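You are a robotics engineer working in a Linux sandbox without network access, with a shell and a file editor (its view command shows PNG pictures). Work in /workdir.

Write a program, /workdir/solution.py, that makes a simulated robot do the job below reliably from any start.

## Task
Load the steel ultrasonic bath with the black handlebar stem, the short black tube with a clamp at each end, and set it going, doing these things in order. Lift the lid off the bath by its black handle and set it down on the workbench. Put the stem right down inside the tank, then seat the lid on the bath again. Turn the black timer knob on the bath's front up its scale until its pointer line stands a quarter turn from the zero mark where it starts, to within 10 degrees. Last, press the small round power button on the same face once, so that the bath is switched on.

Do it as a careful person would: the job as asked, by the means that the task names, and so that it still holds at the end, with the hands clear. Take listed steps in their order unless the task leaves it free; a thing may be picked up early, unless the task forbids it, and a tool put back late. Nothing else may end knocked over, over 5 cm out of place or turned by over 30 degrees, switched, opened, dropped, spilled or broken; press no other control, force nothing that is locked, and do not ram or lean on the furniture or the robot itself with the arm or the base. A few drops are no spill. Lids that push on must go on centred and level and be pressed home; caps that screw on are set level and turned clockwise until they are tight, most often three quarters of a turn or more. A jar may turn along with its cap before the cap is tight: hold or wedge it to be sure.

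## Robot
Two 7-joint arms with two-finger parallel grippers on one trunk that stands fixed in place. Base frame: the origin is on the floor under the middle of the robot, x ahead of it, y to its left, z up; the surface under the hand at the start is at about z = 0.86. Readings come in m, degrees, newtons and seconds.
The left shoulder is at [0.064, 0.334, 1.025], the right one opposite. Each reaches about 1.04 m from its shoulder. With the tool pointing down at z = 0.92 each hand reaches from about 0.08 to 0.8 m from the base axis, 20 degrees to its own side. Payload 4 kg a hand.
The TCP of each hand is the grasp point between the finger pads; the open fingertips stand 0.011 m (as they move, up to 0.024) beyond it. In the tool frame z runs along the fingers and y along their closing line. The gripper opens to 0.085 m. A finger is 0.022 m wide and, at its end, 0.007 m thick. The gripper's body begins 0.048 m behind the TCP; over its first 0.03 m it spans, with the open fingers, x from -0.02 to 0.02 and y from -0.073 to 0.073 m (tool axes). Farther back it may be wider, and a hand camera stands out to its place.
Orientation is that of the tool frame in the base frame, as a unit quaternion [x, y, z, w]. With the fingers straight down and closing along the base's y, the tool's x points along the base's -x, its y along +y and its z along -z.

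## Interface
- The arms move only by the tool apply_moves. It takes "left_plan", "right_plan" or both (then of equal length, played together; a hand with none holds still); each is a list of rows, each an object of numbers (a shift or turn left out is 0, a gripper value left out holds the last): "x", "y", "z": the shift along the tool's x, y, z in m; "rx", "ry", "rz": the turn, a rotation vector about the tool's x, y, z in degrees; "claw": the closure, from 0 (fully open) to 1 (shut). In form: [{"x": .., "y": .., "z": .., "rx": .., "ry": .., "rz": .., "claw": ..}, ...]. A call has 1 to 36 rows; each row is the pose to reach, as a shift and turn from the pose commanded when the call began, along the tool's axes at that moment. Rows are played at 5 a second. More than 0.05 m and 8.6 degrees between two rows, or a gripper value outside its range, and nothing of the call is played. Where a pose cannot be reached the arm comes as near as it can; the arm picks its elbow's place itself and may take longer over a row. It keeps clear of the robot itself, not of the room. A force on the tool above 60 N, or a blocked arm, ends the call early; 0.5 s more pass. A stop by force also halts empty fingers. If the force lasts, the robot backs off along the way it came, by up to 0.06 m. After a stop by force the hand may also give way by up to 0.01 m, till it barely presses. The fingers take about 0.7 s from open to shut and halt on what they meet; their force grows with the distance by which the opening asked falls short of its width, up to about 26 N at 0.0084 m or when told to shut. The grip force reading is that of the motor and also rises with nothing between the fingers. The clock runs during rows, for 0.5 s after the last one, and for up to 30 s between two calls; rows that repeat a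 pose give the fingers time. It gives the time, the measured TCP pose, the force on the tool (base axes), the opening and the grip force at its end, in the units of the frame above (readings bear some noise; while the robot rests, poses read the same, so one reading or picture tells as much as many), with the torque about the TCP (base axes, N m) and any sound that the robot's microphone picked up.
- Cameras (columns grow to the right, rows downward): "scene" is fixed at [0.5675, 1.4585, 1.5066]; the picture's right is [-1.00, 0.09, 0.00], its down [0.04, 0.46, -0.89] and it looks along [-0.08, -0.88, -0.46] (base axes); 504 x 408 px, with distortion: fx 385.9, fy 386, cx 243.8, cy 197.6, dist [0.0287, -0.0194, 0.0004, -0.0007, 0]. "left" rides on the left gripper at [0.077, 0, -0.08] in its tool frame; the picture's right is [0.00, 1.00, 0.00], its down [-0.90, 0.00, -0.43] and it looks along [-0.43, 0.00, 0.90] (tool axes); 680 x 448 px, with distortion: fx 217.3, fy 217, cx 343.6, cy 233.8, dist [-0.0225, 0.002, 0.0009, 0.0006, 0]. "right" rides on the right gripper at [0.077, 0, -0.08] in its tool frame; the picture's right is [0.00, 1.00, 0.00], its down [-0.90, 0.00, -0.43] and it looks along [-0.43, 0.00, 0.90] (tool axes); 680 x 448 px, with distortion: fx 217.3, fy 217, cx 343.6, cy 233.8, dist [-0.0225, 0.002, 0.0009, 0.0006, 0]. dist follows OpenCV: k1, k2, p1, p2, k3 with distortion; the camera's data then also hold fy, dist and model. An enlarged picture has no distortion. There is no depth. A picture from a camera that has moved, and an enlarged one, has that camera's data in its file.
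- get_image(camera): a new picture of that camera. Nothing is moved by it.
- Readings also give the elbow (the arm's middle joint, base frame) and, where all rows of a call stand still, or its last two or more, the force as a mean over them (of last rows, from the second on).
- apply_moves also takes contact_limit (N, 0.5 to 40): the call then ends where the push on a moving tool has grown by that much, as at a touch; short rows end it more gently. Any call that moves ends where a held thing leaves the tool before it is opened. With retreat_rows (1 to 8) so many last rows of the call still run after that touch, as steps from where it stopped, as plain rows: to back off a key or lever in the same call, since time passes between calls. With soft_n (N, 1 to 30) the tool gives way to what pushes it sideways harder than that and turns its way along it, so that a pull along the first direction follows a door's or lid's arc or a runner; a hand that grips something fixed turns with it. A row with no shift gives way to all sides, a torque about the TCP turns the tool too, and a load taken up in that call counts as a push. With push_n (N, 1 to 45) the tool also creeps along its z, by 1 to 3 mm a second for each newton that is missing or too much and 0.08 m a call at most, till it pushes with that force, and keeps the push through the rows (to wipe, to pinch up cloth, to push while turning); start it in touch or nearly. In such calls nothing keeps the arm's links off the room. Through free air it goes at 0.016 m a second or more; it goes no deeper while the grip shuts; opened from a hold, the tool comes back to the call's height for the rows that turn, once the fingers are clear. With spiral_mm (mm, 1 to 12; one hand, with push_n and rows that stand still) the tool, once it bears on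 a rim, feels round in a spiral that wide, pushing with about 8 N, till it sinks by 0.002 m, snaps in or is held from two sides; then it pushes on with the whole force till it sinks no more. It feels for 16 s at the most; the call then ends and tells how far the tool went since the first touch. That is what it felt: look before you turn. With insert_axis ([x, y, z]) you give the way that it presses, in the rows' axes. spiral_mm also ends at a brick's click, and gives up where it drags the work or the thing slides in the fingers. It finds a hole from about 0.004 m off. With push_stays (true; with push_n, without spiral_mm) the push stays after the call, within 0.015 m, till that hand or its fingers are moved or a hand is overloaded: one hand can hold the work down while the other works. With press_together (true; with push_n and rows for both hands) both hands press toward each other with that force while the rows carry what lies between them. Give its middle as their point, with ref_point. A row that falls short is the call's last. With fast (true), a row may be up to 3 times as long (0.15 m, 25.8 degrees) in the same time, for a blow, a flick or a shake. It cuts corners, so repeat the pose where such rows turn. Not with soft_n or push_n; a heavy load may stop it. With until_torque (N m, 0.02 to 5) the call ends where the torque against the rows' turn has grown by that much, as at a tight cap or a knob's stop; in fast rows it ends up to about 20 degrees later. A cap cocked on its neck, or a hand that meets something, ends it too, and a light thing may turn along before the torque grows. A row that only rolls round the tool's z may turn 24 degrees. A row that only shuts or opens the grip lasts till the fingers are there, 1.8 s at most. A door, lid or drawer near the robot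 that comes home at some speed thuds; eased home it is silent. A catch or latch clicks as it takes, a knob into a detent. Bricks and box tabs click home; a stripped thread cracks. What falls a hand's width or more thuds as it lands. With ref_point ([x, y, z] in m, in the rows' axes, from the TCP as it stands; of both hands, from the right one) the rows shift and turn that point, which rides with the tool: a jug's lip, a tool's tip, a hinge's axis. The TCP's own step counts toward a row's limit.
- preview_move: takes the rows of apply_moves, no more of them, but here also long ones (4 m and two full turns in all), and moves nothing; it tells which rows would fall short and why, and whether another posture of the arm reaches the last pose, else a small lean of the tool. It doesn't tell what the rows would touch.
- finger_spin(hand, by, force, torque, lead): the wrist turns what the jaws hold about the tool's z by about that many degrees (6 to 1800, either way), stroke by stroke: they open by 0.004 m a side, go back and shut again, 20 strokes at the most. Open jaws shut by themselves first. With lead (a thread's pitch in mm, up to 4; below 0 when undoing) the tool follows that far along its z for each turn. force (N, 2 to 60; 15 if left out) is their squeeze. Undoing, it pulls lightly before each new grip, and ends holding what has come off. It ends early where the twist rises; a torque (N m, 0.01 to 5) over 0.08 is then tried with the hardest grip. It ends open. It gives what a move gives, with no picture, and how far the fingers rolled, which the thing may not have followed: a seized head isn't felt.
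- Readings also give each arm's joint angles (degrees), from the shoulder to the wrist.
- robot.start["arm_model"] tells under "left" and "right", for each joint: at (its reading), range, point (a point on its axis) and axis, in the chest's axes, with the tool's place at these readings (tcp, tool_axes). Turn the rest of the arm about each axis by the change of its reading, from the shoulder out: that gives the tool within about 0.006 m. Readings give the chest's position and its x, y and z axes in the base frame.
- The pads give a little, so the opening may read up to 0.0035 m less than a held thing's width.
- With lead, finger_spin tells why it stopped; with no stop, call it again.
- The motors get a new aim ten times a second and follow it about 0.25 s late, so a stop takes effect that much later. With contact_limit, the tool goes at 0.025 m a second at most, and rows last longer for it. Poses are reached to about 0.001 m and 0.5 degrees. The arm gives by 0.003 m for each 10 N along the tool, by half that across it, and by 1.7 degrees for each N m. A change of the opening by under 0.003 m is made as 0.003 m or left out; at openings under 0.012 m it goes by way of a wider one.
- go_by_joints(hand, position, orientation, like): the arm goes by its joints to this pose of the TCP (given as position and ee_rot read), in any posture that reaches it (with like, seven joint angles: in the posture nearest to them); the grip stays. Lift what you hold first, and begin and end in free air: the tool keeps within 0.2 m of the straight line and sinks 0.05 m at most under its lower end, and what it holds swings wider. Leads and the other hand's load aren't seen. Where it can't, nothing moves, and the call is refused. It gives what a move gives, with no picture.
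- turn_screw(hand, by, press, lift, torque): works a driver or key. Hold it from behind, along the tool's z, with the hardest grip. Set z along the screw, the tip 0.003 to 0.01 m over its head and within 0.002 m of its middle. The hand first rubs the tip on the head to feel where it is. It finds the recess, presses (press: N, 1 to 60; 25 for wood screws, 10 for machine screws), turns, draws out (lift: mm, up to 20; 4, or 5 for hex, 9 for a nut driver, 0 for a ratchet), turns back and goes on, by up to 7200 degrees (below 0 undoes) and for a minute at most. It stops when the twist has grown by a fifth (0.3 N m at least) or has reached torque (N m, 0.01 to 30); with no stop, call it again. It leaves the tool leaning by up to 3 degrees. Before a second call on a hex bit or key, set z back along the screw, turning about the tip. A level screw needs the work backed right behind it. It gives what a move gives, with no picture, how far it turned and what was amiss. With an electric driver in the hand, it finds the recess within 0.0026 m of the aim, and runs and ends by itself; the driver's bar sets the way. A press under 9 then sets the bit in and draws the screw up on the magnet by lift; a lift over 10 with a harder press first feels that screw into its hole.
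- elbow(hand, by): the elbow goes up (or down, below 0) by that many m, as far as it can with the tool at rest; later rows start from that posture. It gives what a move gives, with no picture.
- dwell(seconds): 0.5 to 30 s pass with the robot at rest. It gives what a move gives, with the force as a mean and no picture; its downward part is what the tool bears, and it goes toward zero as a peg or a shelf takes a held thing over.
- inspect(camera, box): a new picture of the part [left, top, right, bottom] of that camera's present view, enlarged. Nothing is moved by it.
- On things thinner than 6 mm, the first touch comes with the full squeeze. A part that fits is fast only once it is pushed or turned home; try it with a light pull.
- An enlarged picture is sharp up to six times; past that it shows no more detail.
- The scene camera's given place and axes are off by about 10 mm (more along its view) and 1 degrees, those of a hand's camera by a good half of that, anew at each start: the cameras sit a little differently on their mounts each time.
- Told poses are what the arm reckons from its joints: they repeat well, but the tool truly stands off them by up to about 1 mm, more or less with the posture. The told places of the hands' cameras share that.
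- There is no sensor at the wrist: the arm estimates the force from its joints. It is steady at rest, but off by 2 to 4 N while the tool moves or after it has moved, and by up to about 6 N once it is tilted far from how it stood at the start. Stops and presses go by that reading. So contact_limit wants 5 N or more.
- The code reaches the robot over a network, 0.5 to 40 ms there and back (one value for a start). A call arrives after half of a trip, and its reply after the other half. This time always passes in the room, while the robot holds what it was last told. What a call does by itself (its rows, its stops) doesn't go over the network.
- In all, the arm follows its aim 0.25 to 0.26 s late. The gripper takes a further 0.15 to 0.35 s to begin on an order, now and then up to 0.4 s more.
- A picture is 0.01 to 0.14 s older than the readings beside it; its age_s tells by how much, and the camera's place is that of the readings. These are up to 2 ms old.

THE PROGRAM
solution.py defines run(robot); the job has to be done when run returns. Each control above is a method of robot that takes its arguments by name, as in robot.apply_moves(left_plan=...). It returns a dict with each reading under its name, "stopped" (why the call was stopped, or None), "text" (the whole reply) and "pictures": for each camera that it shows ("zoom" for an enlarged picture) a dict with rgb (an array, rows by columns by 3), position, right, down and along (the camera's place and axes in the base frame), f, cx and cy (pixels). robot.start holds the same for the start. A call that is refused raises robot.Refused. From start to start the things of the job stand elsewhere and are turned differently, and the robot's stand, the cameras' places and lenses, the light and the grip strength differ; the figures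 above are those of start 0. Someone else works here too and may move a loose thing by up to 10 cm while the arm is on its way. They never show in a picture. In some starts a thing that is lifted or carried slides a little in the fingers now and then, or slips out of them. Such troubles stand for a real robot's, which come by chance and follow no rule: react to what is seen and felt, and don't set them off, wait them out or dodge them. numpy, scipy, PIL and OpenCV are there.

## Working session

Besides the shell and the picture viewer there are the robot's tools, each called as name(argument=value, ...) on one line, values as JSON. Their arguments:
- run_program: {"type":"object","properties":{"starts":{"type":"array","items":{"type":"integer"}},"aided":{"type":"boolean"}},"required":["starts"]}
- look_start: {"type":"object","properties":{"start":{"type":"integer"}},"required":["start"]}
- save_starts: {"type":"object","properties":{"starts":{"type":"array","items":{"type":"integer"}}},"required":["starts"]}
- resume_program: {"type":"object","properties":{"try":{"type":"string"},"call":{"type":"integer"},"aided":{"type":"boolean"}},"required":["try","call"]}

Start 0 reads:
time_s: 0.0
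left_position: [0.3738, 0.0383, 1.2312]
left_ee_rot: [0.0, 1.0, 0.0, 0.0]
left_force: [0.0, 0.0, 0.0]
left_moment: [0.0, 0.0, 0.0]
left_width: 0.0853
left_grip_force: 0.1
left_joint angles: [45.0, 18.9, 4.1, 49.1, -1.4, 112.1, 138.4]
left_elbow: [0.1611, 0.2369, 1.4229]
right_position: [0.3097, -0.2137, 1.2306]
right_ee_rot: [0.001, 1.0, 0.0, 0.0]
right_force: [0.0, 0.0, 0.0]
right_moment: [0.0, 0.0, 0.0]
right_width: 0.0853
right_grip_force: 0.1
right_joint angles: [99.8, -11.2, 58.5, 77.0, 10.1, 108.7, 141.4]
right_elbow: [0.081, -0.4039, 1.4392]
chest position: [-0.0001, 0.0001, 1.0248]
chest axes: [[1.0, -0.0002, 0.0], [0.0002, 1.0, 0.0], [0.0, 0.0, 1.0]]
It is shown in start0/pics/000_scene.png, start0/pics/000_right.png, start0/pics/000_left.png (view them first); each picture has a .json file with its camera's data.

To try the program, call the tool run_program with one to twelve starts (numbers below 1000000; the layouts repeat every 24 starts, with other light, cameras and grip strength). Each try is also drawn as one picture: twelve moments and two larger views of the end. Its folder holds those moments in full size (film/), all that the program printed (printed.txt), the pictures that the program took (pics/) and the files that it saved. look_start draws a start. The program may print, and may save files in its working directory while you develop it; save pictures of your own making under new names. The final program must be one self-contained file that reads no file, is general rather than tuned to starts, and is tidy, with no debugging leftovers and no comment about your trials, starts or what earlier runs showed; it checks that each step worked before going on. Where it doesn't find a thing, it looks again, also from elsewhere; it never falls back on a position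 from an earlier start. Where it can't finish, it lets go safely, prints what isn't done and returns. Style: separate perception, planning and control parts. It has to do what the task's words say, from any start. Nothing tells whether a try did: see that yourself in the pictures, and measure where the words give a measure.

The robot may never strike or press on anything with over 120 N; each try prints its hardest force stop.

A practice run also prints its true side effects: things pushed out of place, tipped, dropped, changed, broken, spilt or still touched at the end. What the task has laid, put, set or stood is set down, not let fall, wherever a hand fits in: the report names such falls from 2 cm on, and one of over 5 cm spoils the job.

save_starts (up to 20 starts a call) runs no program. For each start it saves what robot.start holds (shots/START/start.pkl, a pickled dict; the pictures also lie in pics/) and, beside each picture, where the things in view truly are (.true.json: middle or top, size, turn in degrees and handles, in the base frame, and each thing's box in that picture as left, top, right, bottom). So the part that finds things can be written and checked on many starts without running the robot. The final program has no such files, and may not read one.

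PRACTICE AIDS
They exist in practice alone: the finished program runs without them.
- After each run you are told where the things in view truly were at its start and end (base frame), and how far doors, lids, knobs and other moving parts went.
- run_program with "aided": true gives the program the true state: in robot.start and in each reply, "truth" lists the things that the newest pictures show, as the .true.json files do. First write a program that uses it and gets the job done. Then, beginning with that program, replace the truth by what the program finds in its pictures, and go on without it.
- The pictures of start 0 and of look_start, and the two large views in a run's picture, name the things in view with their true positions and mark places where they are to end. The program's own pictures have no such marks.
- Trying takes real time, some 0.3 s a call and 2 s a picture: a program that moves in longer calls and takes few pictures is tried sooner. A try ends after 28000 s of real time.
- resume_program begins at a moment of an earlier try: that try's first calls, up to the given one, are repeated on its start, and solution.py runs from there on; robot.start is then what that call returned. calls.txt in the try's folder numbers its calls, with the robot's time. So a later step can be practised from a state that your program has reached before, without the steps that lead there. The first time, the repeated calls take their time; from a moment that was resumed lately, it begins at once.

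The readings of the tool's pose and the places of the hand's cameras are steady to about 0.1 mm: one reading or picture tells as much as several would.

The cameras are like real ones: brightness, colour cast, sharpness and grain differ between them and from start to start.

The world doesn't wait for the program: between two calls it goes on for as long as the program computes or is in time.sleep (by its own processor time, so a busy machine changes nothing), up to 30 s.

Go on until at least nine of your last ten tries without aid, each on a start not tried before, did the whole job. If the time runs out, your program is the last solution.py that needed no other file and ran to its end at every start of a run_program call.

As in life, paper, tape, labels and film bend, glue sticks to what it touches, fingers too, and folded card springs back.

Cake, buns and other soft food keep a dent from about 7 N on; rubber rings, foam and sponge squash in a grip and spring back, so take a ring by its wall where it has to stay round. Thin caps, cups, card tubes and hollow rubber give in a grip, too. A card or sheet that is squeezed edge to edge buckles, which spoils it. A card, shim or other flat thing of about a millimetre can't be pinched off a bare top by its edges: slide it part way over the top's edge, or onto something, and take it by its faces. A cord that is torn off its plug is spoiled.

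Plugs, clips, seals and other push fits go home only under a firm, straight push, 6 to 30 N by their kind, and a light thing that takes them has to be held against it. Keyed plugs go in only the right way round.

```bash
cd /workdir; ls -laR . | head -50; cat start0/pics/*.json; nproc; free -g; python3 -V; pip list 2>/dev/null
```

```text
.:
total 16
drwxr-xr-x  4 agent agent 4096 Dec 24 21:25 .
drwxr-xr-x 22 root  root  4096 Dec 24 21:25 ..
drwxr-xr-x  2 agent agent 4096 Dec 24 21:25 pics
drwxr-xr-x  3 agent agent 4096 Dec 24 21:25 start0

./pics:
total 8
drwxr-xr-x 2 agent agent 4096 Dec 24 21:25 .
drwxr-xr-x 4 agent agent 4096 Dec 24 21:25 ..

./start0:
total 12
drwxr-xr-x 3 agent agent 4096 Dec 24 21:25 .
drwxr-xr-x 4 agent agent 4096 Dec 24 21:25 ..
drwxr-xr-x 2 agent agent 4096 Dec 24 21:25 pics

./start0/pics:
total 1248
drwxr-xr-x 2 agent agent   4096 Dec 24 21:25 .
drwxr-xr-x 3 agent agent   4096 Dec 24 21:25 ..
-rw-r--r-- 1 agent agent    273 Jan  1  1970 000_left.json
-rw-r--r-- 1 agent agent 444216 Jan  1  1970 000_left.png
-rw-r--r-- 1 agent agent    274 Jan  1  1970 000_right.json
-rw-r--r-- 1 agent agent 456889 Jan  1  1970 000_right.png
-rw-r--r-- 1 agent agent    276 Jan  1  1970 000_scene.json
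-rw-r--r-- 1 agent agent 349039 Jan  1  1970 000_scene.png
{"position": [0.2972, 0.0381, 1.311], "right": [0.0018, 1.0, -0.0005], "down": [0.9024, -0.0015, 0.4308], "along": [0.4308, -0.0012, -0.9024], "f": 217.3, "cx": 343.6, "cy": 233.8, "fy": 217.0, "dist": [-0.0225, 0.002, 0.0009, 0.0006, 0], "model": "radial", "age_s": 0.033}{"position": [0.2328, -0.2147, 1.311], "right": [0.0021, 1.0, -0.0004], "down": [0.9026, -0.0016, 0.4304], "along": [0.4304, -0.0012, -0.9026], "f": 217.3, "cx": 343.6, "cy": 233.8, "fy": 217.0, "dist": [-0.0225, 0.002, 0.0009, 0.0006, 0], "model": "radial", "age_s": 0.051}{"position": [0.5675, 1.4585, 1.5066], "right": [-0.9961, 0.0882, 0.0], "down": [0.0407, 0.4599, -0.887], "along": [-0.0783, -0.8836, -0.4617], "f": 385.9, "cx": 243.8, "cy": 197.6, "fy": 386.0, "dist": [0.0287, -0.0194, 0.0004, -0.0007, 0], "model": "radial", "age_s": 0.063}2
               total        used        free      shared  buff/cache   available
Mem:               3           0           3           0           0           3
Swap:              0           0           0
Python 3.13.15
```

View /workdir/start0/pics/000_scene.png

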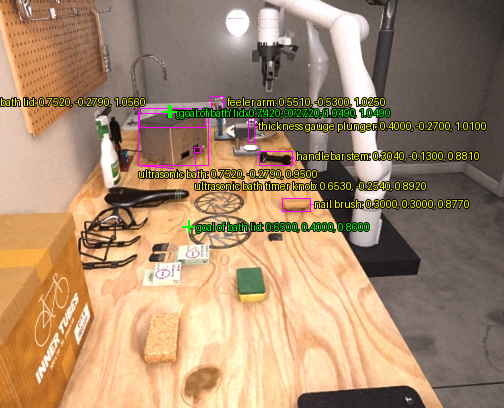

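View /workdir/start0/pics/000_right.png

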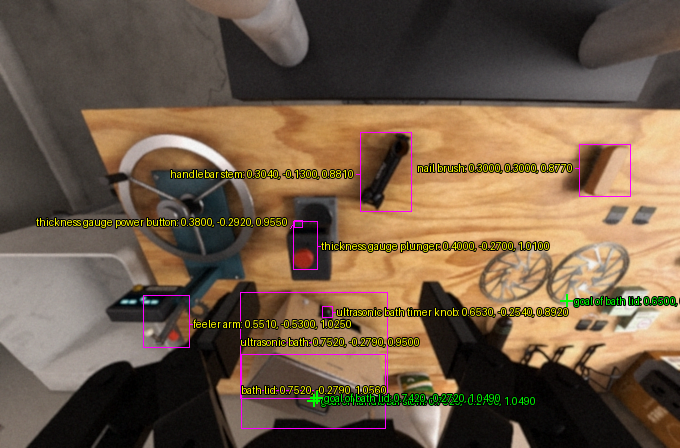

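View /workdir/start0/pics/000_left.png

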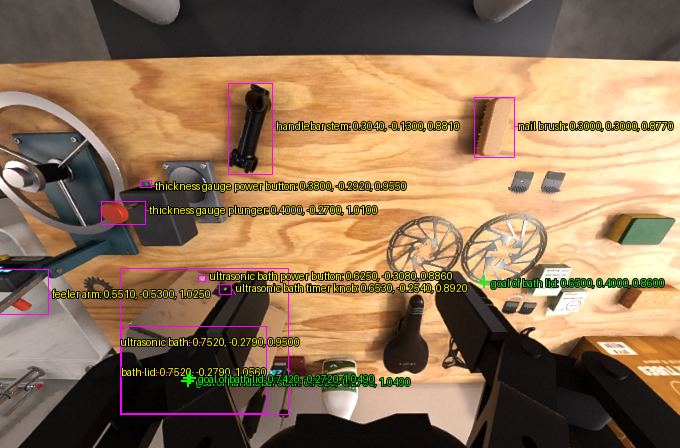

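save_starts(starts=[0,1,2,3,4,5,6,7,8,9,10,11,12,13,14,15,16,17,18,19])

```text
shots/0: start.pkl, pics/000_scene.true.json, pics/000_right.true.json, pics/000_left.true.json
shots/1: start.pkl, pics/000_scene.true.json, pics/000_right.true.json, pics/000_left.true.json
shots/2: start.pkl, pics/000_scene.true.json, pics/000_right.true.json, pics/000_left.true.json
shots/3: start.pkl, pics/000_scene.true.json, pics/000_right.true.json, pics/000_left.true.json
shots/4: start.pkl, pics/000_scene.true.json, pics/000_right.true.json, pics/000_left.true.json
shots/5: start.pkl, pics/000_scene.true.json, pics/000_right.true.json, pics/000_left.true.json
shots/6: start.pkl, pics/000_scene.true.json, pics/000_right.true.json, pics/000_left.true.json
shots/7: start.pkl, pics/000_scene.true.json, pics/000_right.true.json, pics/000_left.true.json
shots/8: start.pkl, pics/000_scene.true.json, pics/000_right.true.json, pics/000_left.true.json
shots/9: start.pkl, pics/000_scene.true.json, pics/000_right.true.json, pics/000_left.true.json
shots/10: start.pkl, pics/000_scene.true.json, pics/000_right.true.json, pics/000_left.true.json
shots/11: start.pkl, pics/000_scene.true.json, pics/000_right.true.json, pics/000_left.true.json
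shots/12: start.pkl, pics/000_scene.true.json, pics/000_right.true.json, pics/000_left.true.json
shots/13: start.pkl, pics/000_scene.true.json, pics/000_right.true.json, pics/000_left.true.json
shots/14: start.pkl, pics/000_scene.true.json, pics/000_right.true.json, pics/000_left.true.json
shots/15: start.pkl, pics/000_scene.true.json, pics/000_right.true.json, pics/000_left.true.json
shots/16: start.pkl, pics/000_scene.true.json, pics/000_right.true.json, pics/000_left.true.json
shots/17: start.pkl, pics/000_scene.true.json, pics/000_right.true.json, pics/000_left.true.json
shots/18: start.pkl, pics/000_scene.true.json, pics/000_right.true.json, pics/000_left.true.json
shots/19: start.pkl, pics/000_scene.true.json, pics/000_right.true.json, pics/000_left.true.json
```

save_starts(starts=[20,21,22,23])

```text
shots/20: start.pkl, pics/000_scene.true.json, pics/000_right.true.json, pics/000_left.true.json
shots/21: start.pkl, pics/000_scene.true.json, pics/000_right.true.json, pics/000_left.true.json
shots/22: start.pkl, pics/000_scene.true.json, pics/000_right.true.json, pics/000_left.true.json
shots/23: start.pkl, pics/000_scene.true.json, pics/000_right.true.json, pics/000_left.true.json
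```

```bash
cd /workdir; ls shots/0/pics; cat shots/0/pics/000_scene.true.json; echo; cat shots/0/pics/000_left.true.json; echo; python3 -c "
import pickle
d=pickle.load(open('shots/0/start.pkl','rb'))
for k,v in d.items():
    if k=='pictures':
        for c,p in v.items(): print(c,{a:(b if a!='rgb' else b.shape) for a,b in p.items()})
    else: print(k,v)
import cv2,scipy,numpy,PIL
print(cv2.__version__,scipy.__version__,numpy.__version__,PIL.__version__)
"; python3 -c "import matplotlib"; python3 -c "import torch"; python3 -c "import sklearn"; which gcc
```

```text
000_left.json
000_left.png
000_left.true.json
000_right.json
000_right.png
000_right.true.json
000_scene.json
000_scene.png
000_scene.true.json
{"time_s": 0.0, "things": [{"name": "bath lid", "centre": [0.752, -0.279, 1.056], "size": [0.262, 0.168, 0.031], "yaw": -123.0, "tilt": 0, "foot_top_z": [1.04, 1.071], "handles": [[0.752, -0.279, 1.066]], "box": [139, 108, 205, 127]}, {"name": "plywood workbench", "top": [0.65, 0.4, 0.86], "size": [1.1, 0.86], "yaw": -90.0}, {"name": "handlebar stem", "centre": [0.304, -0.13, 0.881], "size": [0.144, 0.041, 0.042], "yaw": -25.0, "tilt": 0, "foot_top_z": [0.86, 0.902], "box": [259, 151, 292, 165]}, {"name": "ultrasonic bath", "centre": [0.752, -0.279, 0.95], "size": [0.27, 0.176, 0.18], "yaw": -123.0, "tilt": 0, "foot_top_z": [0.86, 1.04], "box": [138, 113, 208, 165]}, {"name": "ultrasonic bath timer knob", "centre": [0.653, -0.254, 0.892], "handles": [[0.652, -0.253, 0.892]], "moves": "turns", "axis": [0.84, -0.55, 0.0], "pivot": [0.66, -0.259, 0.892], "now": 0.0, "shut_open": [0.0, 270.0], "box": [194, 147, 200, 152]}, {"name": "ultrasonic bath power button", "centre": [0.625, -0.308, 0.886], "handles": [[0.623, -0.307, 0.886]], "moves": "slides", "axis": [0.84, -0.55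, 0.0], "now": -0.0, "shut_open": [0.0, 0.002]}, {"name": "thickness gauge plunger", "centre": [0.4, -0.27, 1.01], "moves": "slides", "axis": [0.0, 0.0, -1.0], "now": -0.0, "shut_open": [0.0, 0.03], "box": [248, 114, 254, 142]}, {"name": "thickness gauge power button", "centre": [0.38, -0.292, 0.955], "moves": "slides", "axis": [1.0, 0.0, 0.0], "now": -0.0, "shut_open": [0.0, 0.003]}, {"name": "nail brush", "centre": [0.3, 0.3, 0.877], "size": [0.095, 0.036, 0.034], "yaw": 0.0, "tilt": 0, "foot_top_z": [0.86, 0.894], "box": [282, 198, 310, 211]}, {"name": "feeler arm", "centre": [0.551, -0.53, 1.025], "handles": [[0.571, -0.53, 1.033]], "moves": "turns", "axis": [0.0, 1.0, 0.0], "pivot": [0.538, -0.53, 0.978], "now": 105.0, "shut_open": [-3.0, 105.0], "box": [211, 96, 223, 114]}]}
{"time_s": 0.0, "things": [{"name": "bath lid", "centre": [0.752, -0.279, 1.056], "size": [0.262, 0.168, 0.031], "yaw": -123.0, "tilt": 0, "foot_top_z": [1.04, 1.071], "handles": [[0.752, -0.279, 1.066]], "box": [121, 326, 266, 413]}, {"name": "plywood workbench", "top": [0.65, 0.4, 0.86], "size": [1.1, 0.86], "yaw": -90.0}, {"name": "handlebar stem", "centre": [0.304, -0.13, 0.881], "size": [0.144, 0.041, 0.042], "yaw": -25.0, "tilt": 0, "foot_top_z": [0.86, 0.902], "box": [228, 83, 272, 174]}, {"name": "ultrasonic bath", "centre": [0.752, -0.279, 0.95], "size": [0.27, 0.176, 0.18], "yaw": -123.0, "tilt": 0, "foot_top_z": [0.86, 1.04], "box": [120, 268, 288, 414]}, {"name": "ultrasonic bath timer knob", "centre": [0.653, -0.254, 0.892], "handles": [[0.652, -0.253, 0.892]], "moves": "turns", "axis": [0.84, -0.55, 0.0], "pivot": [0.66, -0.259, 0.892], "now": 0.0, "shut_open": [0.0, 270.0], "box": [219, 284, 231, 294]}, {"name": "ultrasonic bath power button", "centre": [0.625, -0.308, 0.886], "handles":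 [[0.623, -0.307, 0.886]], "moves": "slides", "axis": [0.84, -0.55, 0.0], "now": -0.0, "shut_open": [0.0, 0.002], "box": [198, 275, 205, 281]}, {"name": "thickness gauge plunger", "centre": [0.4, -0.27, 1.01], "moves": "slides", "axis": [0.0, 0.0, -1.0], "now": -0.0, "shut_open": [0.0, 0.03], "box": [101, 201, 145, 224]}, {"name": "thickness gauge power button", "centre": [0.38, -0.292, 0.955], "moves": "slides", "axis": [1.0, 0.0, 0.0], "now": -0.0, "shut_open": [0.0, 0.003], "box": [140, 180, 151, 187]}, {"name": "nail brush", "centre": [0.3, 0.3, 0.877], "size": [0.095, 0.036, 0.034], "yaw": 0.0, "tilt": 0, "foot_top_z": [0.86, 0.894], "box": [474, 97, 514, 157]}, {"name": "feeler arm", "centre": [0.551, -0.53, 1.025], "handles": [[0.571, -0.53, 1.033]], "moves": "turns", "axis": [0.0, 1.0, 0.0], "pivot": [0.538, -0.53, 0.978], "now": 105.0, "shut_open": [-3.0, 105.0], "box": [-16, 269, 48, 314]}]}
stopped None
text time_s: 0.0
left_position: [0.3738, 0.0383, 1.2312]
left_ee_rot: [0.0, 1.0, 0.0, 0.0]
left_force: [0.0, 0.0, 0.0]
left_moment: [0.0, 0.0, 0.0]
left_width: 0.0853
left_grip_force: 0.1
left_joint angles: [45.0, 18.9, 4.1, 49.1, -1.4, 112.1, 138.4]
left_elbow: [0.1611, 0.2369, 1.4229]
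right_position: [0.3097, -0.2137, 1.2306]
right_ee_rot: [0.001, 1.0, 0.0, 0.0]
right_force: [0.0, 0.0, 0.0]
right_moment: [0.0, 0.0, 0.0]
right_width: 0.0853
right_grip_force: 0.1
right_joint angles: [99.8, -11.2, 58.5, 77.0, 10.1, 108.7, 141.4]
right_elbow: [0.081, -0.4039, 1.4392]
chest position: [-0.0001, 0.0001, 1.0248]
chest axes: [[1.0, -0.0002, 0.0], [0.0002, 1.0, 0.0], [0.0, 0.0, 1.0]]
time_s 0.0
left_position [0.3738, 0.0383, 1.2312]
left_ee_rot [0.0, 1.0, 0.0, 0.0]
left_force [0.0, 0.0, 0.0]
left_moment [0.0, 0.0, 0.0]
left_width 0.0853
left_grip_force 0.1
left_joint angles [45.0, 18.9, 4.1, 49.1, -1.4, 112.1, 138.4]
left_elbow [0.1611, 0.2369, 1.4229]
right_position [0.3097, -0.2137, 1.2306]
right_ee_rot [0.001, 1.0, 0.0, 0.0]
right_force [0.0, 0.0, 0.0]
right_moment [0.0, 0.0, 0.0]
right_width 0.0853
right_grip_force 0.1
right_joint angles [99.8, -11.2, 58.5, 77.0, 10.1, 108.7, 141.4]
right_elbow [0.081, -0.4039, 1.4392]
chest position [-0.0001, 0.0001, 1.0248]
chest axes [[1.0, -0.0002, 0.0], [0.0002, 1.0, 0.0], [0.0, 0.0, 1.0]]
scene {'position': array([0.5675, 1.4585, 1.5066]), 'right': array([-0.9961,  0.0882,  0.    ]), 'down': array([ 0.0407,  0.4599, -0.887 ]), 'along': array([-0.0783, -0.8836, -0.4617]), 'f': 385.9, 'cx': 243.8, 'cy': 197.6, 'fy': 386.0, 'dist': array([ 0.0287, -0.0194,  0.0004, -0.0007,  0.    ]), 'model': 'radial', 'age_s': 0.063, 'rgb': (408, 504, 3)}
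right {'position': array([ 0.2328, -0.2147,  1.311 ]), 'right': array([ 2.1e-03,  1.0e+00, -4.0e-04]), 'down': array([ 0.9026, -0.0016,  0.4304]), 'along': array([ 0.4304, -0.0012, -0.9026]), 'f': 217.3, 'cx': 343.6, 'cy': 233.8, 'fy': 217.0, 'dist': array([-0.0225,  0.002 ,  0.0009,  0.0006,  0.    ]), 'model': 'radial', 'age_s': 0.051, 'rgb': (448, 680, 3)}
left {'position': array([0.2972, 0.0381, 1.311 ]), 'right': array([ 1.8e-03,  1.0e+00, -5.0e-04]), 'down': array([ 0.9024, -0.0015,  0.4308]), 'along': array([ 0.4308, -0.0012, -0.9024]), 'f': 217.3, 'cx': 343.6, 'cy': 233.8, 'fy': 217.0, 'dist': array([-0.0225,  0.002 ,  0.0009,  0.0006,  0.    ]), 'model': 'radial', 'age_s': 0.033, 'rgb': (448, 680, 3)}
arm_model {'left': {'at': [44.98, 18.91, 4.09, 49.06, -1.44, 112.07, 138.38], 'range': [[-175.0, 175.0], [-126.0, 126.0], [-175.0, 175.0], [2.0, 145.0], [-175.0, 175.0], [-117.0, 117.0], [-175.0, 175.0]], 'point': [[0.06, 0.33, -0.1284], [0.0638, 0.3338, 0.0], [0.1165, 0.2901, 0.199], [0.1606, 0.2371, 0.3979], [0.3007, 0.1039, 0.4761], [0.3739, 0.0386, 0.5159], [0.3738, 0.0384, 0.3484]], 'axis': [[0.0, 0.0, -1.0], [0.7069, 0.7073, 0.0], [0.2292, -0.2291, 0.946], [0.6574, 0.7532, 0.0231], [0.6924, -0.6159, 0.3758], [0.6647, 0.7472, -0.0002], [-0.0001, -0.0002, -1.0]], 'slides': [False, False, False, False, False, False, False], 'tcp': [0.3738, 0.0384, 0.2064], 'tool_axes': [[-1.0, 0.0006, 0.0001], [0.0006, 1.0, -0.0002], [-0.0001, -0.0002, -1.0]]}, 'right': {'at': [99.77, -11.22, 58.5, 76.97, 10.08, 108.7, 141.45], 'range': [[-175.0, 175.0], [-126.0, 126.0], [-175.0, 175.0], [2.0, 145.0], [-175.0, 175.0], [-117.0, 117.0], [-175.0, 175.0]], 'point': [[0.06, -0.33, -0.1284], [0.0653, -0.3291, 0.0], [0.0785, -0.3684, 0.2064], [0.0813, -0.404, 0.4138], [0.2316, -0.2764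, 0.4816], [0.31, -0.2138, 0.5155], [0.3099, -0.2136, 0.3481]], 'axis': [[0.0, 0.0, 1.0], [-0.9855, -0.1697, 0.0], [-0.033, 0.1918, -0.9809], [-0.6569, 0.7355, 0.1659], [-0.7413, -0.5898, -0.3203], [-0.6227, 0.7825, 0.0002], [0.0003, 0.0, 1.0]], 'slides': [False, False, False, False, False, False, False], 'tcp': [0.3098, -0.2136, 0.206], 'tool_axes': [[-1.0, 0.0008, 0.0003], [0.0007, 1.0, 0.0], [-0.0003, 0.0, -1.0]]}}
4.12.0 1.16.1 2.3.5 12.3.0Traceback (most recent call last):
  File "<string>", line 1, in <module>
    import matplotlib
ModuleNotFoundError: No module named 'matplotlib'
Traceback (most recent call last):
  File "<string>", line 1, in <module>
    import torch
ModuleNotFoundError: No module named 'torch'
Traceback (most recent call last):
  File "<string>", line 1, in <module>
    import sklearn
ModuleNotFoundError: No module named 'sklearn'
which: no gcc in (/usr/local/sbin:/usr/local/bin:/usr/sbin:/usr/bin:/sbin:/bin)
```

```bash
cd /workdir; mkdir -p dev view; cat > dev/summ.py <<'E'
import pickle,json,numpy as np,sys
for s in range(24):
    d=pickle.load(open(f'shots/{s}/start.pkl','rb'))
    T={}
    for c in ['scene','left','right']:
        for t in json.load(open(f'shots/{s}/pics/000_{c}.true.json'))['things']: T[t['name']]=t
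    print('---',s,d['left_position'],d['right_position'],d['chest position'],np.round(d['pictures']['scene']['position'],2))
    for n,t in T.items():
        print('   ',n,{k:v for k,v in t.items() if k in('centre','top','size','yaw','axis','pivot')})
E
python3 dev/summ.py | grep -v -e thickness -e feeler
```

```text
--- 0 [0.3738, 0.0383, 1.2312] [0.3097, -0.2137, 1.2306] [-0.0001, 0.0001, 1.0248] [0.57 1.46 1.51]
    bath lid {'centre': [0.752, -0.279, 1.056], 'size': [0.262, 0.168, 0.031], 'yaw': -123.0}
    plywood workbench {'top': [0.65, 0.4, 0.86], 'size': [1.1, 0.86], 'yaw': -90.0}
    handlebar stem {'centre': [0.304, -0.13, 0.881], 'size': [0.144, 0.041, 0.042], 'yaw': -25.0}
    ultrasonic bath {'centre': [0.752, -0.279, 0.95], 'size': [0.27, 0.176, 0.18], 'yaw': -123.0}
    ultrasonic bath timer knob {'centre': [0.653, -0.254, 0.892], 'axis': [0.84, -0.55, 0.0], 'pivot': [0.66, -0.259, 0.892]}
    ultrasonic bath power button {'centre': [0.625, -0.308, 0.886], 'axis': [0.84, -0.55, 0.0]}
    nail brush {'centre': [0.3, 0.3, 0.877], 'size': [0.095, 0.036, 0.034], 'yaw': 0.0}
--- 1 [0.3616, 0.1032, 1.2309] [0.3154, -0.205, 1.2307] [0.0002, -0.0001, 1.0246] [0.07 1.65 1.7 ]
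    bath lid {'centre': [0.866, -0.255, 1.056], 'size': [0.262, 0.168, 0.031], 'yaw': -110.0}
    plywood workbench {'top': [0.7, 0.4, 0.86], 'size': [1.1, 0.86], 'yaw': -90.0}
    handlebar stem {'centre': [0.442, -0.08, 0.881], 'size': [0.144, 0.041, 0.042], 'yaw': 26.0}
    ultrasonic bath {'centre': [0.866, -0.255, 0.95], 'size': [0.27, 0.176, 0.18], 'yaw': -110.0}
    ultrasonic bath timer knob {'centre': [0.764, -0.254, 0.892], 'axis': [0.94, -0.34, 0.0], 'pivot': [0.772, -0.257, 0.892]}
    nail brush {'centre': [0.35, 0.3, 0.877], 'size': [0.095, 0.036, 0.034], 'yaw': 0.0}
--- 2 [0.368, 0.0773, 1.2311] [0.3101, -0.213, 1.2307] [-0.0, -0.0, 1.025] [ 0.16 -0.82  1.3 ]
    bath lid {'centre': [0.786, -0.198, 1.056], 'size': [0.262, 0.168, 0.031], 'yaw': -94.0}
    plywood workbench {'top': [0.65, 0.4, 0.86], 'size': [1.1, 0.86], 'yaw': -90.0}
    handlebar stem {'centre': [0.354, -0.081, 0.881], 'size': [0.144, 0.041, 0.042], 'yaw': 20.0}
    ultrasonic bath {'centre': [0.786, -0.198, 0.95], 'size': [0.27, 0.176, 0.18], 'yaw': -94.0}
    ultrasonic bath timer knob {'centre': [0.687, -0.225, 0.892], 'axis': [1.0, -0.07, 0.0], 'pivot': [0.696, -0.225, 0.892]}
    ultrasonic bath power button {'centre': [0.689, -0.286, 0.886], 'axis': [1.0, -0.07, 0.0]}
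    nail brush {'centre': [0.3, 0.3, 0.877], 'size': [0.095, 0.036, 0.034], 'yaw': 0.0}
    brake rotor {'centre': [0.566, 0.225, 0.861], 'size': [0.179, 0.181, 0.002], 'yaw': -90.0}
--- 3 [0.3479, 0.143, 1.231] [0.3281, -0.1834, 1.2308] [0.0001, -0.0001, 1.0248] [0.42 1.54 1.38]
    bath lid {'centre': [0.763, -0.112, 1.056], 'size': [0.262, 0.168, 0.031], 'yaw': -108.0}
    plywood workbench {'top': [0.7, 0.45, 0.86], 'size': [1.1, 0.86], 'yaw': -90.0}
    handlebar stem {'centre': [0.401, -0.091, 0.881], 'size': [0.144, 0.041, 0.042], 'yaw': -96.0}
    ultrasonic bath {'centre': [0.764, -0.112, 0.95], 'size': [0.27, 0.176, 0.18], 'yaw': -108.0}
    ultrasonic bath timer knob {'centre': [0.662, -0.115, 0.892], 'axis': [0.95, -0.31, 0.0], 'pivot': [0.67, -0.118, 0.892]}
    ultrasonic bath power button {'centre': [0.649, -0.175, 0.886], 'axis': [0.95, -0.31, 0.0]}
    nail brush {'centre': [0.35, 0.35, 0.877], 'size': [0.095, 0.036, 0.034], 'yaw': 0.0}
--- 4 [0.3757, 0.0049, 1.231] [0.2819, -0.2491, 1.2762] [-0.0001, -0.0001, 1.0246] [0.52 1.38 1.42]
    bath lid {'centre': [0.71, -0.337, 1.056], 'size': [0.262, 0.168, 0.031], 'yaw': -124.0}
    plywood workbench {'top': [0.65, 0.3, 0.86], 'size': [1.1, 0.86], 'yaw': -90.0}
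    handlebar stem {'centre': [0.276, -0.24, 0.881], 'size': [0.144, 0.041, 0.042], 'yaw': 109.0}
    ultrasonic bath {'centre': [0.71, -0.337, 0.95], 'size': [0.27, 0.176, 0.18], 'yaw': -124.0}
    ultrasonic bath timer knob {'centre': [0.611, -0.311, 0.892], 'axis': [0.83, -0.56, 0.0], 'pivot': [0.618, -0.316, 0.892]}
    ultrasonic bath power button {'centre': [0.582, -0.365, 0.886], 'axis': [0.83, -0.56, 0.0]}
    nail brush {'centre': [0.3, 0.2, 0.877], 'size': [0.095, 0.036, 0.034], 'yaw': 0.0}
    brake rotor {'centre': [0.566, 0.125, 0.861], 'size': [0.179, 0.181, 0.002], 'yaw': -90.0}
--- 5 [0.3738, 0.0435, 1.231] [0.3365, -0.3135, 1.2305] [-0.0, -0.0001, 1.0248] [-1.09 -0.81  1.4 ]
    bath lid {'centre': [0.732, -0.3, 1.056], 'size': [0.262, 0.168, 0.031], 'yaw': -90.0}
    plywood workbench {'top': [0.65, 0.4, 0.86], 'size': [1.1, 0.86], 'yaw': -90.0}
    handlebar stem {'centre': [0.266, -0.144, 0.881], 'size': [0.144, 0.041, 0.042], 'yaw': 84.0}
    ultrasonic bath {'centre': [0.732, -0.3, 0.95], 'size': [0.27, 0.176, 0.18], 'yaw': -90.0}
    ultrasonic bath timer knob {'centre': [0.636, -0.334, 0.892], 'axis': [1.0, 0.0, 0.0], 'pivot': [0.644, -0.334, 0.892]}
    ultrasonic bath power button {'centre': [0.642, -0.395, 0.886], 'axis': [1.0, 0.0, 0.0]}
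    run-out handwheel {'centre': [0.368, -0.534, 0.895], 'axis': [0.0, 0.0, 1.0], 'pivot': [0.37, -0.53, 0.86]}
    nail brush {'centre': [0.3, 0.3, 0.877], 'size': [0.095, 0.036, 0.034], 'yaw': 0.0}
--- 6 [0.3064, 0.3431, 1.2311] [0.3739, -0.3352, 1.1294] [0.0001, -0.0, 1.025] [-0.58  1.4   2.17]
    bath lid {'centre': [0.74, 0.293, 1.056], 'size': [0.262, 0.168, 0.031], 'yaw': -79.0}
    plywood workbench {'top': [0.7, 0.95, 0.86], 'size': [1.1, 0.86], 'yaw': -90.0}
    handlebar stem {'centre': [0.453, 0.48, 0.881], 'size': [0.144, 0.041, 0.042], 'yaw': -14.0}
    ultrasonic bath {'centre': [0.74, 0.293, 0.95], 'size': [0.27, 0.176, 0.18], 'yaw': -80.0}
    ultrasonic bath timer knob {'centre': [0.652, 0.242, 0.892], 'axis': [0.98, 0.18, 0.0], 'pivot': [0.66, 0.244, 0.892]}
    ultrasonic bath power button {'centre': [0.669, 0.184, 0.886], 'axis': [0.98, 0.18, 0.0]}
    run-out zero button {'centre': [0.57, -0.088, 0.96], 'axis': [1.0, 0.0, 0.0]}
    run-out handwheel {'centre': [0.418, 0.016, 0.895], 'axis': [0.0, 0.0, 1.0], 'pivot': [0.42, 0.02, 0.86]}
--- 7 [0.3675, 0.0801, 1.2311] [0.3462, -0.3025, 1.2311] [-0.0, 0.0001, 1.0247] [0.18 1.39 1.43]
    bath lid {'centre': [0.761, -0.292, 1.056], 'size': [0.262, 0.168, 0.031], 'yaw': -138.0}
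    plywood workbench {'top': [0.7, 0.4, 0.86], 'size': [1.1, 0.86], 'yaw': -90.0}
    handlebar stem {'centre': [0.315, -0.096, 0.881], 'size': [0.144, 0.041, 0.042], 'yaw': 18.0}
    ultrasonic bath {'centre': [0.761, -0.292, 0.95], 'size': [0.27, 0.176, 0.18], 'yaw': -138.0}
    ultrasonic bath timer knob {'centre': [0.671, -0.243, 0.892], 'axis': [0.67, -0.74, 0.0], 'pivot': [0.677, -0.25, 0.892]}
    ultrasonic bath power button {'centre': [0.631, -0.289, 0.886], 'axis': [0.67, -0.74, 0.0]}
    nail brush {'centre': [0.35, 0.3, 0.877], 'size': [0.095, 0.036, 0.034], 'yaw': 0.0}
    run-out handwheel {'centre': [0.418, -0.534, 0.895], 'axis': [0.0, 0.0, 1.0], 'pivot': [0.42, -0.53, 0.86]}
--- 8 [0.373, 0.0458, 1.2314] [0.307, -0.218, 1.2315] [0.0001, 0.0001, 1.0248] [0.19 1.33 1.54]
    bath lid {'centre': [0.783, -0.264, 1.056], 'size': [0.262, 0.168, 0.031], 'yaw': -134.0}
    plywood workbench {'top': [0.65, 0.35, 0.86], 'size': [1.1, 0.86], 'yaw': -90.0}
    handlebar stem {'centre': [0.356, -0.1, 0.881], 'size': [0.144, 0.041, 0.042], 'yaw': 122.0}
    ultrasonic bath {'centre': [0.783, -0.264, 0.95], 'size': [0.27, 0.176, 0.18], 'yaw': -134.0}
    ultrasonic bath timer knob {'centre': [0.69, -0.222, 0.892], 'axis': [0.72, -0.69, 0.0], 'pivot': [0.696, -0.228, 0.892]}
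    ultrasonic bath power button {'centre': [0.652, -0.271, 0.886], 'axis': [0.72, -0.69, 0.0]}
    nail brush {'centre': [0.3, 0.25, 0.877], 'size': [0.095, 0.036, 0.034], 'yaw': 0.0}
    brake rotor {'centre': [0.566, 0.175, 0.861], 'size': [0.179, 0.181, 0.002], 'yaw': -90.0}
--- 9 [0.3757, -0.0235, 1.2305] [0.3234, -0.327, 1.2309] [-0.0001, -0.0, 1.0249] [-0.86 -1.    1.93]
    bath lid {'centre': [0.838, -0.402, 1.056], 'size': [0.262, 0.168, 0.031], 'yaw': -83.0}
    plywood workbench {'top': [0.65, 0.35, 0.86], 'size': [1.1, 0.86], 'yaw': -90.0}
    handlebar stem {'centre': [0.394, -0.205, 0.881], 'size': [0.144, 0.041, 0.042], 'yaw': -155.0}
    ultrasonic bath {'centre': [0.838, -0.402, 0.95], 'size': [0.27, 0.176, 0.18], 'yaw': -83.0}
    ultrasonic bath timer knob {'centre': [0.746, -0.447, 0.892], 'axis': [0.99, 0.13, 0.0], 'pivot': [0.755, -0.446, 0.892]}
    run-out handwheel {'centre': [0.367, -0.584, 0.895], 'axis': [0.0, 0.0, 1.0], 'pivot': [0.37, -0.58, 0.86]}
--- 10 [0.376, -0.0059, 1.2314] [0.3444, -0.3048, 1.2309] [0.0001, -0.0, 1.0248] [-0.29 -1.44  1.79]
    bath lid {'centre': [0.782, -0.35, 1.056], 'size': [0.262, 0.168, 0.031], 'yaw': -90.0}
    plywood workbench {'top': [0.7, 0.35, 0.86], 'size': [1.1, 0.86], 'yaw': -90.0}
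    handlebar stem {'centre': [0.409, -0.15, 0.881], 'size': [0.144, 0.041, 0.042], 'yaw': -65.0}
    ultrasonic bath {'centre': [0.782, -0.35, 0.95], 'size': [0.27, 0.176, 0.18], 'yaw': -90.0}
    ultrasonic bath timer knob {'centre': [0.686, -0.384, 0.892], 'axis': [1.0, 0.0, 0.0], 'pivot': [0.694, -0.384, 0.892]}
    ultrasonic bath power button {'centre': [0.692, -0.445, 0.886], 'axis': [1.0, 0.0, 0.0]}
    nail brush {'centre': [0.35, 0.25, 0.877], 'size': [0.095, 0.036, 0.034], 'yaw': 0.0}
    run-out handwheel {'centre': [0.417, -0.584, 0.895], 'axis': [0.0, 0.0, 1.0], 'pivot': [0.42, -0.58, 0.86]}
--- 11 [0.3665, 0.085, 1.2309] [0.3203, -0.1963, 1.2311] [-0.0, 0.0, 1.0248] [0.6  1.55 1.39]
    bath lid {'centre': [0.733, -0.238, 1.056], 'size': [0.262, 0.168, 0.031], 'yaw': -136.0}
    plywood workbench {'top': [0.65, 0.45, 0.86], 'size': [1.1, 0.86], 'yaw': -90.0}
    handlebar stem {'centre': [0.388, -0.048, 0.881], 'size': [0.144, 0.041, 0.042], 'yaw': -3.0}
    ultrasonic bath {'centre': [0.733, -0.238, 0.95], 'size': [0.27, 0.176, 0.18], 'yaw': -136.0}
    ultrasonic bath timer knob {'centre': [0.642, -0.192, 0.892], 'axis': [0.7, -0.72, 0.0], 'pivot': [0.648, -0.198, 0.892]}
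    ultrasonic bath power button {'centre': [0.603, -0.239, 0.886], 'axis': [0.7, -0.72, 0.0]}
    nail brush {'centre': [0.3, 0.35, 0.877], 'size': [0.095, 0.036, 0.034], 'yaw': 0.0}
    run-out handwheel {'centre': [0.367, -0.484, 0.895], 'axis': [0.0, 0.0, 1.0], 'pivot': [0.37, -0.48, 0.86]}
--- 12 [0.3721, 0.0548, 1.2312] [0.2942, -0.2347, 1.2313] [0.0, -0.0001, 1.0248] [ 0.14 -0.83  1.36]
    bath lid {'centre': [0.758, -0.234, 1.056], 'size': [0.262, 0.168, 0.031], 'yaw': -92.0}
    plywood workbench {'top': [0.65, 0.45, 0.86], 'size': [1.1, 0.86], 'yaw': -90.0}
    handlebar stem {'centre': [0.356, -0.089, 0.881], 'size': [0.144, 0.041, 0.042], 'yaw': -28.0}
    ultrasonic bath {'centre': [0.758, -0.234, 0.95], 'size': [0.27, 0.176, 0.18], 'yaw': -92.0}
    ultrasonic bath timer knob {'centre': [0.66, -0.264, 0.892], 'axis': [1.0, -0.04, 0.0], 'pivot': [0.669, -0.264, 0.892]}
    ultrasonic bath power button {'centre': [0.664, -0.325, 0.886], 'axis': [1.0, -0.04, 0.0]}
    run-out handwheel {'centre': [0.367, -0.484, 0.895], 'axis': [0.0, 0.0, 1.0], 'pivot': [0.37, -0.48, 0.86]}
--- 13 [0.3754, 0.0207, 1.2311] [0.2898, -0.24, 1.2312] [0.0001, 0.0001, 1.0249] [-0.1   1.54  1.64]
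    bath lid {'centre': [0.845, -0.334, 1.056], 'size': [0.262, 0.168, 0.031], 'yaw': -105.0}
    plywood workbench {'top': [0.7, 0.35, 0.86], 'size': [1.1, 0.86], 'yaw': -90.0}
    handlebar stem {'centre': [0.425, -0.13, 0.881], 'size': [0.144, 0.041, 0.042], 'yaw': 29.0}
    ultrasonic bath {'centre': [0.845, -0.334, 0.95], 'size': [0.27, 0.176, 0.18], 'yaw': -105.0}
    ultrasonic bath timer knob {'centre': [0.743, -0.342, 0.892], 'axis': [0.97, -0.26, 0.0], 'pivot': [0.751, -0.344, 0.892]}
    ultrasonic bath power button {'centre': [0.733, -0.402, 0.886], 'axis': [0.97, -0.26, 0.0]}
    nail brush {'centre': [0.35, 0.25, 0.877], 'size': [0.095, 0.036, 0.034], 'yaw': 0.0}
--- 14 [0.3737, 0.3359, 1.1293] [0.3073, -0.3422, 1.2311] [0.0, 0.0, 1.0246] [0.68 1.23 1.55]
    bath lid {'centre': [0.694, -0.481, 1.056], 'size': [0.262, 0.168, 0.031], 'yaw': -129.0}
    plywood workbench {'top': [0.65, 0.2, 0.86], 'size': [1.1, 0.86], 'yaw': -90.0}
    handlebar stem {'centre': [0.271, -0.315, 0.881], 'size': [0.144, 0.041, 0.042], 'yaw': -148.0}
    ultrasonic bath {'centre': [0.694, -0.481, 0.95], 'size': [0.27, 0.176, 0.18], 'yaw': -129.0}
    ultrasonic bath timer knob {'centre': [0.597, -0.447, 0.892], 'axis': [0.78, -0.62, 0.0], 'pivot': [0.604, -0.452, 0.892]}
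    glazed brake pad {'centre': [0.4, 0.27, 0.862], 'size': [0.044, 0.047, 0.004], 'yaw': -90.0}
    worn out brake pad {'centre': [0.4, 0.2, 0.862], 'size': [0.044, 0.047, 0.004], 'yaw': -90.0}
    sponge {'centre': [0.5, 0.5, 0.876]}
    nail brush {'centre': [0.3, 0.1, 0.877], 'size': [0.095, 0.036, 0.034], 'yaw': 0.0}
    brake rotor {'centre': [0.568, 0.217, 0.861], 'size': [0.2, 0.2, 0.002], 'yaw': -90.0}
    brake pad box {'centre': [0.724, 0.432, 0.87], 'size': [0.067, 0.095, 0.02], 'yaw': -89.0}
    flap of the pad box marked OPENED {'centre': [0.68, 0.352, 0.879], 'axis': [0.0, -1.0, 0.0], 'pivot': [0.669, 0.352, 0.88]}
    brake pad spring {'centre': [0.708, 0.297, 0.862], 'size': [0.04, 0.021, 0.004], 'yaw': -90.0}
--- 15 [0.3714, 0.0585, 1.2309] [0.2925, -0.2379, 1.2314] [0.0001, 0.0001, 1.025] [0.01 1.32 1.47]
    bath lid {'centre': [0.733, -0.337, 1.056], 'size': [0.262, 0.168, 0.031], 'yaw': -108.0}
    plywood workbench {'top': [0.65, 0.4, 0.86], 'size': [1.1, 0.86], 'yaw': -90.0}
    handlebar stem {'centre': [0.365, -0.114, 0.881], 'size': [0.144, 0.041, 0.042], 'yaw': -24.0}
    ultrasonic bath {'centre': [0.733, -0.337, 0.95], 'size': [0.27, 0.176, 0.18], 'yaw': -108.0}
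    ultrasonic bath timer knob {'centre': [0.631, -0.34, 0.892], 'axis': [0.95, -0.3, 0.0], 'pivot': [0.639, -0.342, 0.892]}
    ultrasonic bath power button {'centre': [0.619, -0.4, 0.886], 'axis': [0.95, -0.3, 0.0]}
    nail brush {'centre': [0.3, 0.3, 0.877], 'size': [0.095, 0.036, 0.034], 'yaw': 0.0}
    brake rotor {'centre': [0.566, 0.225, 0.861], 'size': [0.179, 0.181, 0.002], 'yaw': -90.0}
--- 16 [0.3738, 0.0433, 1.2314] [0.301, -0.2257, 1.2307] [-0.0, 0.0003, 1.0248] [-0.03  1.34  1.32]
    bath lid {'centre': [0.77, -0.33, 1.056], 'size': [0.262, 0.168, 0.031], 'yaw': -122.0}
    plywood workbench {'top': [0.65, 0.4, 0.86], 'size': [1.1, 0.86], 'yaw': -90.0}
    handlebar stem {'centre': [0.4, -0.142, 0.881], 'size': [0.144, 0.041, 0.042], 'yaw': 46.0}
    ultrasonic bath {'centre': [0.77, -0.33, 0.95], 'size': [0.27, 0.176, 0.18], 'yaw': -122.0}
    ultrasonic bath timer knob {'centre': [0.67, -0.308, 0.892], 'axis': [0.85, -0.53, 0.0], 'pivot': [0.678, -0.313, 0.892]}
    ultrasonic bath power button {'centre': [0.644, -0.363, 0.886], 'axis': [0.85, -0.53, 0.0]}
    nail brush {'centre': [0.3, 0.3, 0.877], 'size': [0.095, 0.036, 0.034], 'yaw': 0.0}
--- 17 [0.3761, 0.0048, 1.2305] [0.3024, -0.2236, 1.2306] [-0.0, 0.0001, 1.0248] [ 0.2  -1.22  1.54]
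    bath lid {'centre': [0.747, -0.285, 1.056], 'size': [0.262, 0.168, 0.031], 'yaw': -88.0}
    plywood workbench {'top': [0.7, 0.45, 0.86], 'size': [1.1, 0.86], 'yaw': -90.0}
    handlebar stem {'centre': [0.394, -0.084, 0.881], 'size': [0.144, 0.041, 0.042], 'yaw': -113.0}
    ultrasonic bath {'centre': [0.747, -0.285, 0.95], 'size': [0.27, 0.176, 0.18], 'yaw': -88.0}
    ultrasonic bath timer knob {'centre': [0.652, -0.322, 0.892], 'axis': [1.0, 0.04, 0.0], 'pivot': [0.66, -0.322, 0.892]}
    ultrasonic bath power button {'centre': [0.66, -0.382, 0.886], 'axis': [1.0, 0.04, 0.0]}
    run-out handwheel {'centre': [0.417, -0.484, 0.895], 'axis': [0.0, 0.0, 1.0], 'pivot': [0.42, -0.48, 0.86]}
--- 18 [0.3754, 0.0284, 1.2312] [0.3447, -0.3043, 1.2309] [0.0002, 0.0, 1.0246] [ 0.1  -0.8   1.46]
    bath lid {'centre': [0.771, -0.241, 1.056], 'size': [0.262, 0.168, 0.031], 'yaw': -89.0}
    plywood workbench {'top': [0.65, 0.35, 0.86], 'size': [1.1, 0.86], 'yaw': -90.0}
    handlebar stem {'centre': [0.355, -0.118, 0.881], 'size': [0.144, 0.041, 0.042], 'yaw': -79.0}
    ultrasonic bath {'centre': [0.771, -0.241, 0.95], 'size': [0.27, 0.176, 0.18], 'yaw': -89.0}
    ultrasonic bath timer knob {'centre': [0.675, -0.276, 0.892], 'axis': [1.0, 0.01, 0.0], 'pivot': [0.683, -0.276, 0.892]}
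    ultrasonic bath power button {'centre': [0.682, -0.337, 0.886], 'axis': [1.0, 0.01, 0.0]}
    nail brush {'centre': [0.3, 0.25, 0.877], 'size': [0.095, 0.036, 0.034], 'yaw': 0.0}
    run-out handwheel {'centre': [0.367, -0.584, 0.895], 'axis': [0.0, 0.0, 1.0], 'pivot': [0.37, -0.58, 0.86]}
    brake rotor {'centre': [0.566, 0.175, 0.861], 'size': [0.179, 0.181, 0.002], 'yaw': -90.0}
--- 19 [0.3719, 0.0582, 1.2311] [0.3193, -0.331, 1.2308] [-0.0, -0.0001, 1.0247] [-0.01 -1.2   1.46]
    bath lid {'centre': [0.667, -0.297, 1.056], 'size': [0.262, 0.168, 0.031], 'yaw': -92.0}
    plywood workbench {'top': [0.65, 0.45, 0.86], 'size': [1.1, 0.86], 'yaw': -90.0}
    handlebar stem {'centre': [0.319, -0.028, 0.881], 'size': [0.144, 0.041, 0.042], 'yaw': -110.0}
    ultrasonic bath {'centre': [0.668, -0.297, 0.95], 'size': [0.27, 0.176, 0.18], 'yaw': -92.0}
    ultrasonic bath timer knob {'centre': [0.571, -0.327, 0.892], 'axis': [1.0, -0.04, 0.0], 'pivot': [0.579, -0.327, 0.892]}
    ultrasonic bath power button {'centre': [0.574, -0.388, 0.886], 'axis': [1.0, -0.04, 0.0]}
    run-out handwheel {'centre': [0.367, -0.484, 0.895], 'axis': [0.0, 0.0, 1.0], 'pivot': [0.37, -0.48, 0.86]}
    run-out zero button {'centre': [0.52, -0.588, 0.96], 'axis': [1.0, 0.0, 0.0]}
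--- 20 [0.3721, 0.0533, 1.231] [0.292, -0.2383, 1.2308] [0.0, 0.0001, 1.0248] [ 0.34 -0.88  1.48]
    bath lid {'centre': [0.795, -0.237, 1.056], 'size': [0.262, 0.168, 0.031], 'yaw': -84.0}
    plywood workbench {'top': [0.65, 0.4, 0.86], 'size': [1.1, 0.86], 'yaw': -90.0}
    handlebar stem {'centre': [0.322, -0.127, 0.881], 'size': [0.144, 0.041, 0.042], 'yaw': -23.0}
    ultrasonic bath {'centre': [0.795, -0.237, 0.95], 'size': [0.27, 0.176, 0.18], 'yaw': -84.0}
    ultrasonic bath timer knob {'centre': [0.703, -0.281, 0.892], 'axis': [0.99, 0.11, 0.0], 'pivot': [0.711, -0.28, 0.892]}
    ultrasonic bath power button {'centre': [0.716, -0.341, 0.886], 'axis': [0.99, 0.11, 0.0]}
    nail brush {'centre': [0.3, 0.3, 0.877], 'size': [0.095, 0.036, 0.034], 'yaw': 0.0}
--- 21 [0.36, 0.1088, 1.2309] [0.3482, -0.1423, 1.231] [0.0001, 0.0001, 1.0247] [0.95 1.44 1.52]
    bath lid {'centre': [0.806, -0.166, 1.056], 'size': [0.262, 0.168, 0.031], 'yaw': -129.0}
    plywood workbench {'top': [0.7, 0.4, 0.86], 'size': [1.1, 0.86], 'yaw': -90.0}
    handlebar stem {'centre': [0.387, -0.069, 0.881], 'size': [0.144, 0.041, 0.042], 'yaw': -33.0}
    ultrasonic bath {'centre': [0.806, -0.166, 0.95], 'size': [0.27, 0.176, 0.18], 'yaw': -129.0}
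    ultrasonic bath timer knob {'centre': [0.71, -0.131, 0.892], 'axis': [0.77, -0.63, 0.0], 'pivot': [0.717, -0.136, 0.892]}
    nail brush {'centre': [0.35, 0.3, 0.877], 'size': [0.095, 0.036, 0.034], 'yaw': 0.0}
--- 22 [0.3742, 0.039, 1.2314] [0.3078, -0.2167, 1.231] [-0.0, -0.0001, 1.0248] [-0.12 -1.16  1.4 ]
    bath lid {'centre': [0.826, -0.293, 1.056], 'size': [0.262, 0.168, 0.031], 'yaw': -94.0}
    plywood workbench {'top': [0.65, 0.35, 0.86], 'size': [1.1, 0.86], 'yaw': -90.0}
    handlebar stem {'centre': [0.402, -0.189, 0.881], 'size': [0.144, 0.041, 0.042], 'yaw': 37.0}
    ultrasonic bath {'centre': [0.826, -0.293, 0.95], 'size': [0.27, 0.176, 0.18], 'yaw': -94.0}
    ultrasonic bath timer knob {'centre': [0.727, -0.319, 0.892], 'axis': [1.0, -0.08, 0.0], 'pivot': [0.736, -0.32, 0.892]}
    ultrasonic bath power button {'centre': [0.729, -0.38, 0.886], 'axis': [1.0, -0.08, 0.0]}
    nail brush {'centre': [0.3, 0.25, 0.877], 'size': [0.095, 0.036, 0.034], 'yaw': 0.0}
    brake rotor {'centre': [0.566, 0.175, 0.861], 'size': [0.179, 0.181, 0.002], 'yaw': -90.0}
--- 23 [0.3731, 0.0478, 1.2308] [0.2813, -0.2503, 1.2578] [-0.0002, -0.0, 1.0247] [0.32 1.35 1.56]
    bath lid {'centre': [0.804, -0.289, 1.056], 'size': [0.262, 0.168, 0.031], 'yaw': -116.0}
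    plywood workbench {'top': [0.7, 0.35, 0.86], 'size': [1.1, 0.86], 'yaw': -90.0}
    handlebar stem {'centre': [0.393, -0.079, 0.881], 'size': [0.144, 0.041, 0.042], 'yaw': -164.0}
    ultrasonic bath {'centre': [0.804, -0.289, 0.95], 'size': [0.27, 0.176, 0.18], 'yaw': -116.0}
    ultrasonic bath timer knob {'centre': [0.702, -0.278, 0.892], 'axis': [0.9, -0.44, 0.0], 'pivot': [0.71, -0.281, 0.892]}
    ultrasonic bath power button {'centre': [0.681, -0.335, 0.886], 'axis': [0.9, -0.44, 0.0]}
    nail brush {'centre': [0.35, 0.25, 0.877], 'size': [0.095, 0.036, 0.034], 'yaw': 0.0}
```

```bash
cd /workdir; cat > dev/mont.py <<'E'
import pickle,cv2,numpy as np
for cam in ['scene','left','right']:
  for k in range(4):
    ims=[]
    for s in range(k*6,k*6+6):
        d=pickle.load(open(f'shots/{s}/start.pkl','rb'))
        im=d['pictures'][cam]['rgb'][:,:,::-1].copy()
        cv2.putText(im,str(s),(5,25),0,0.8,(0,255,0),2)
        ims.append(im)
    cv2.imwrite(f'view/m_{cam}_{k}.png',np.vstack([np.hstack(ims[:3]),np.hstack(ims[3:])]))
E
python3 dev/mont.py
```

```text
(no output)
```

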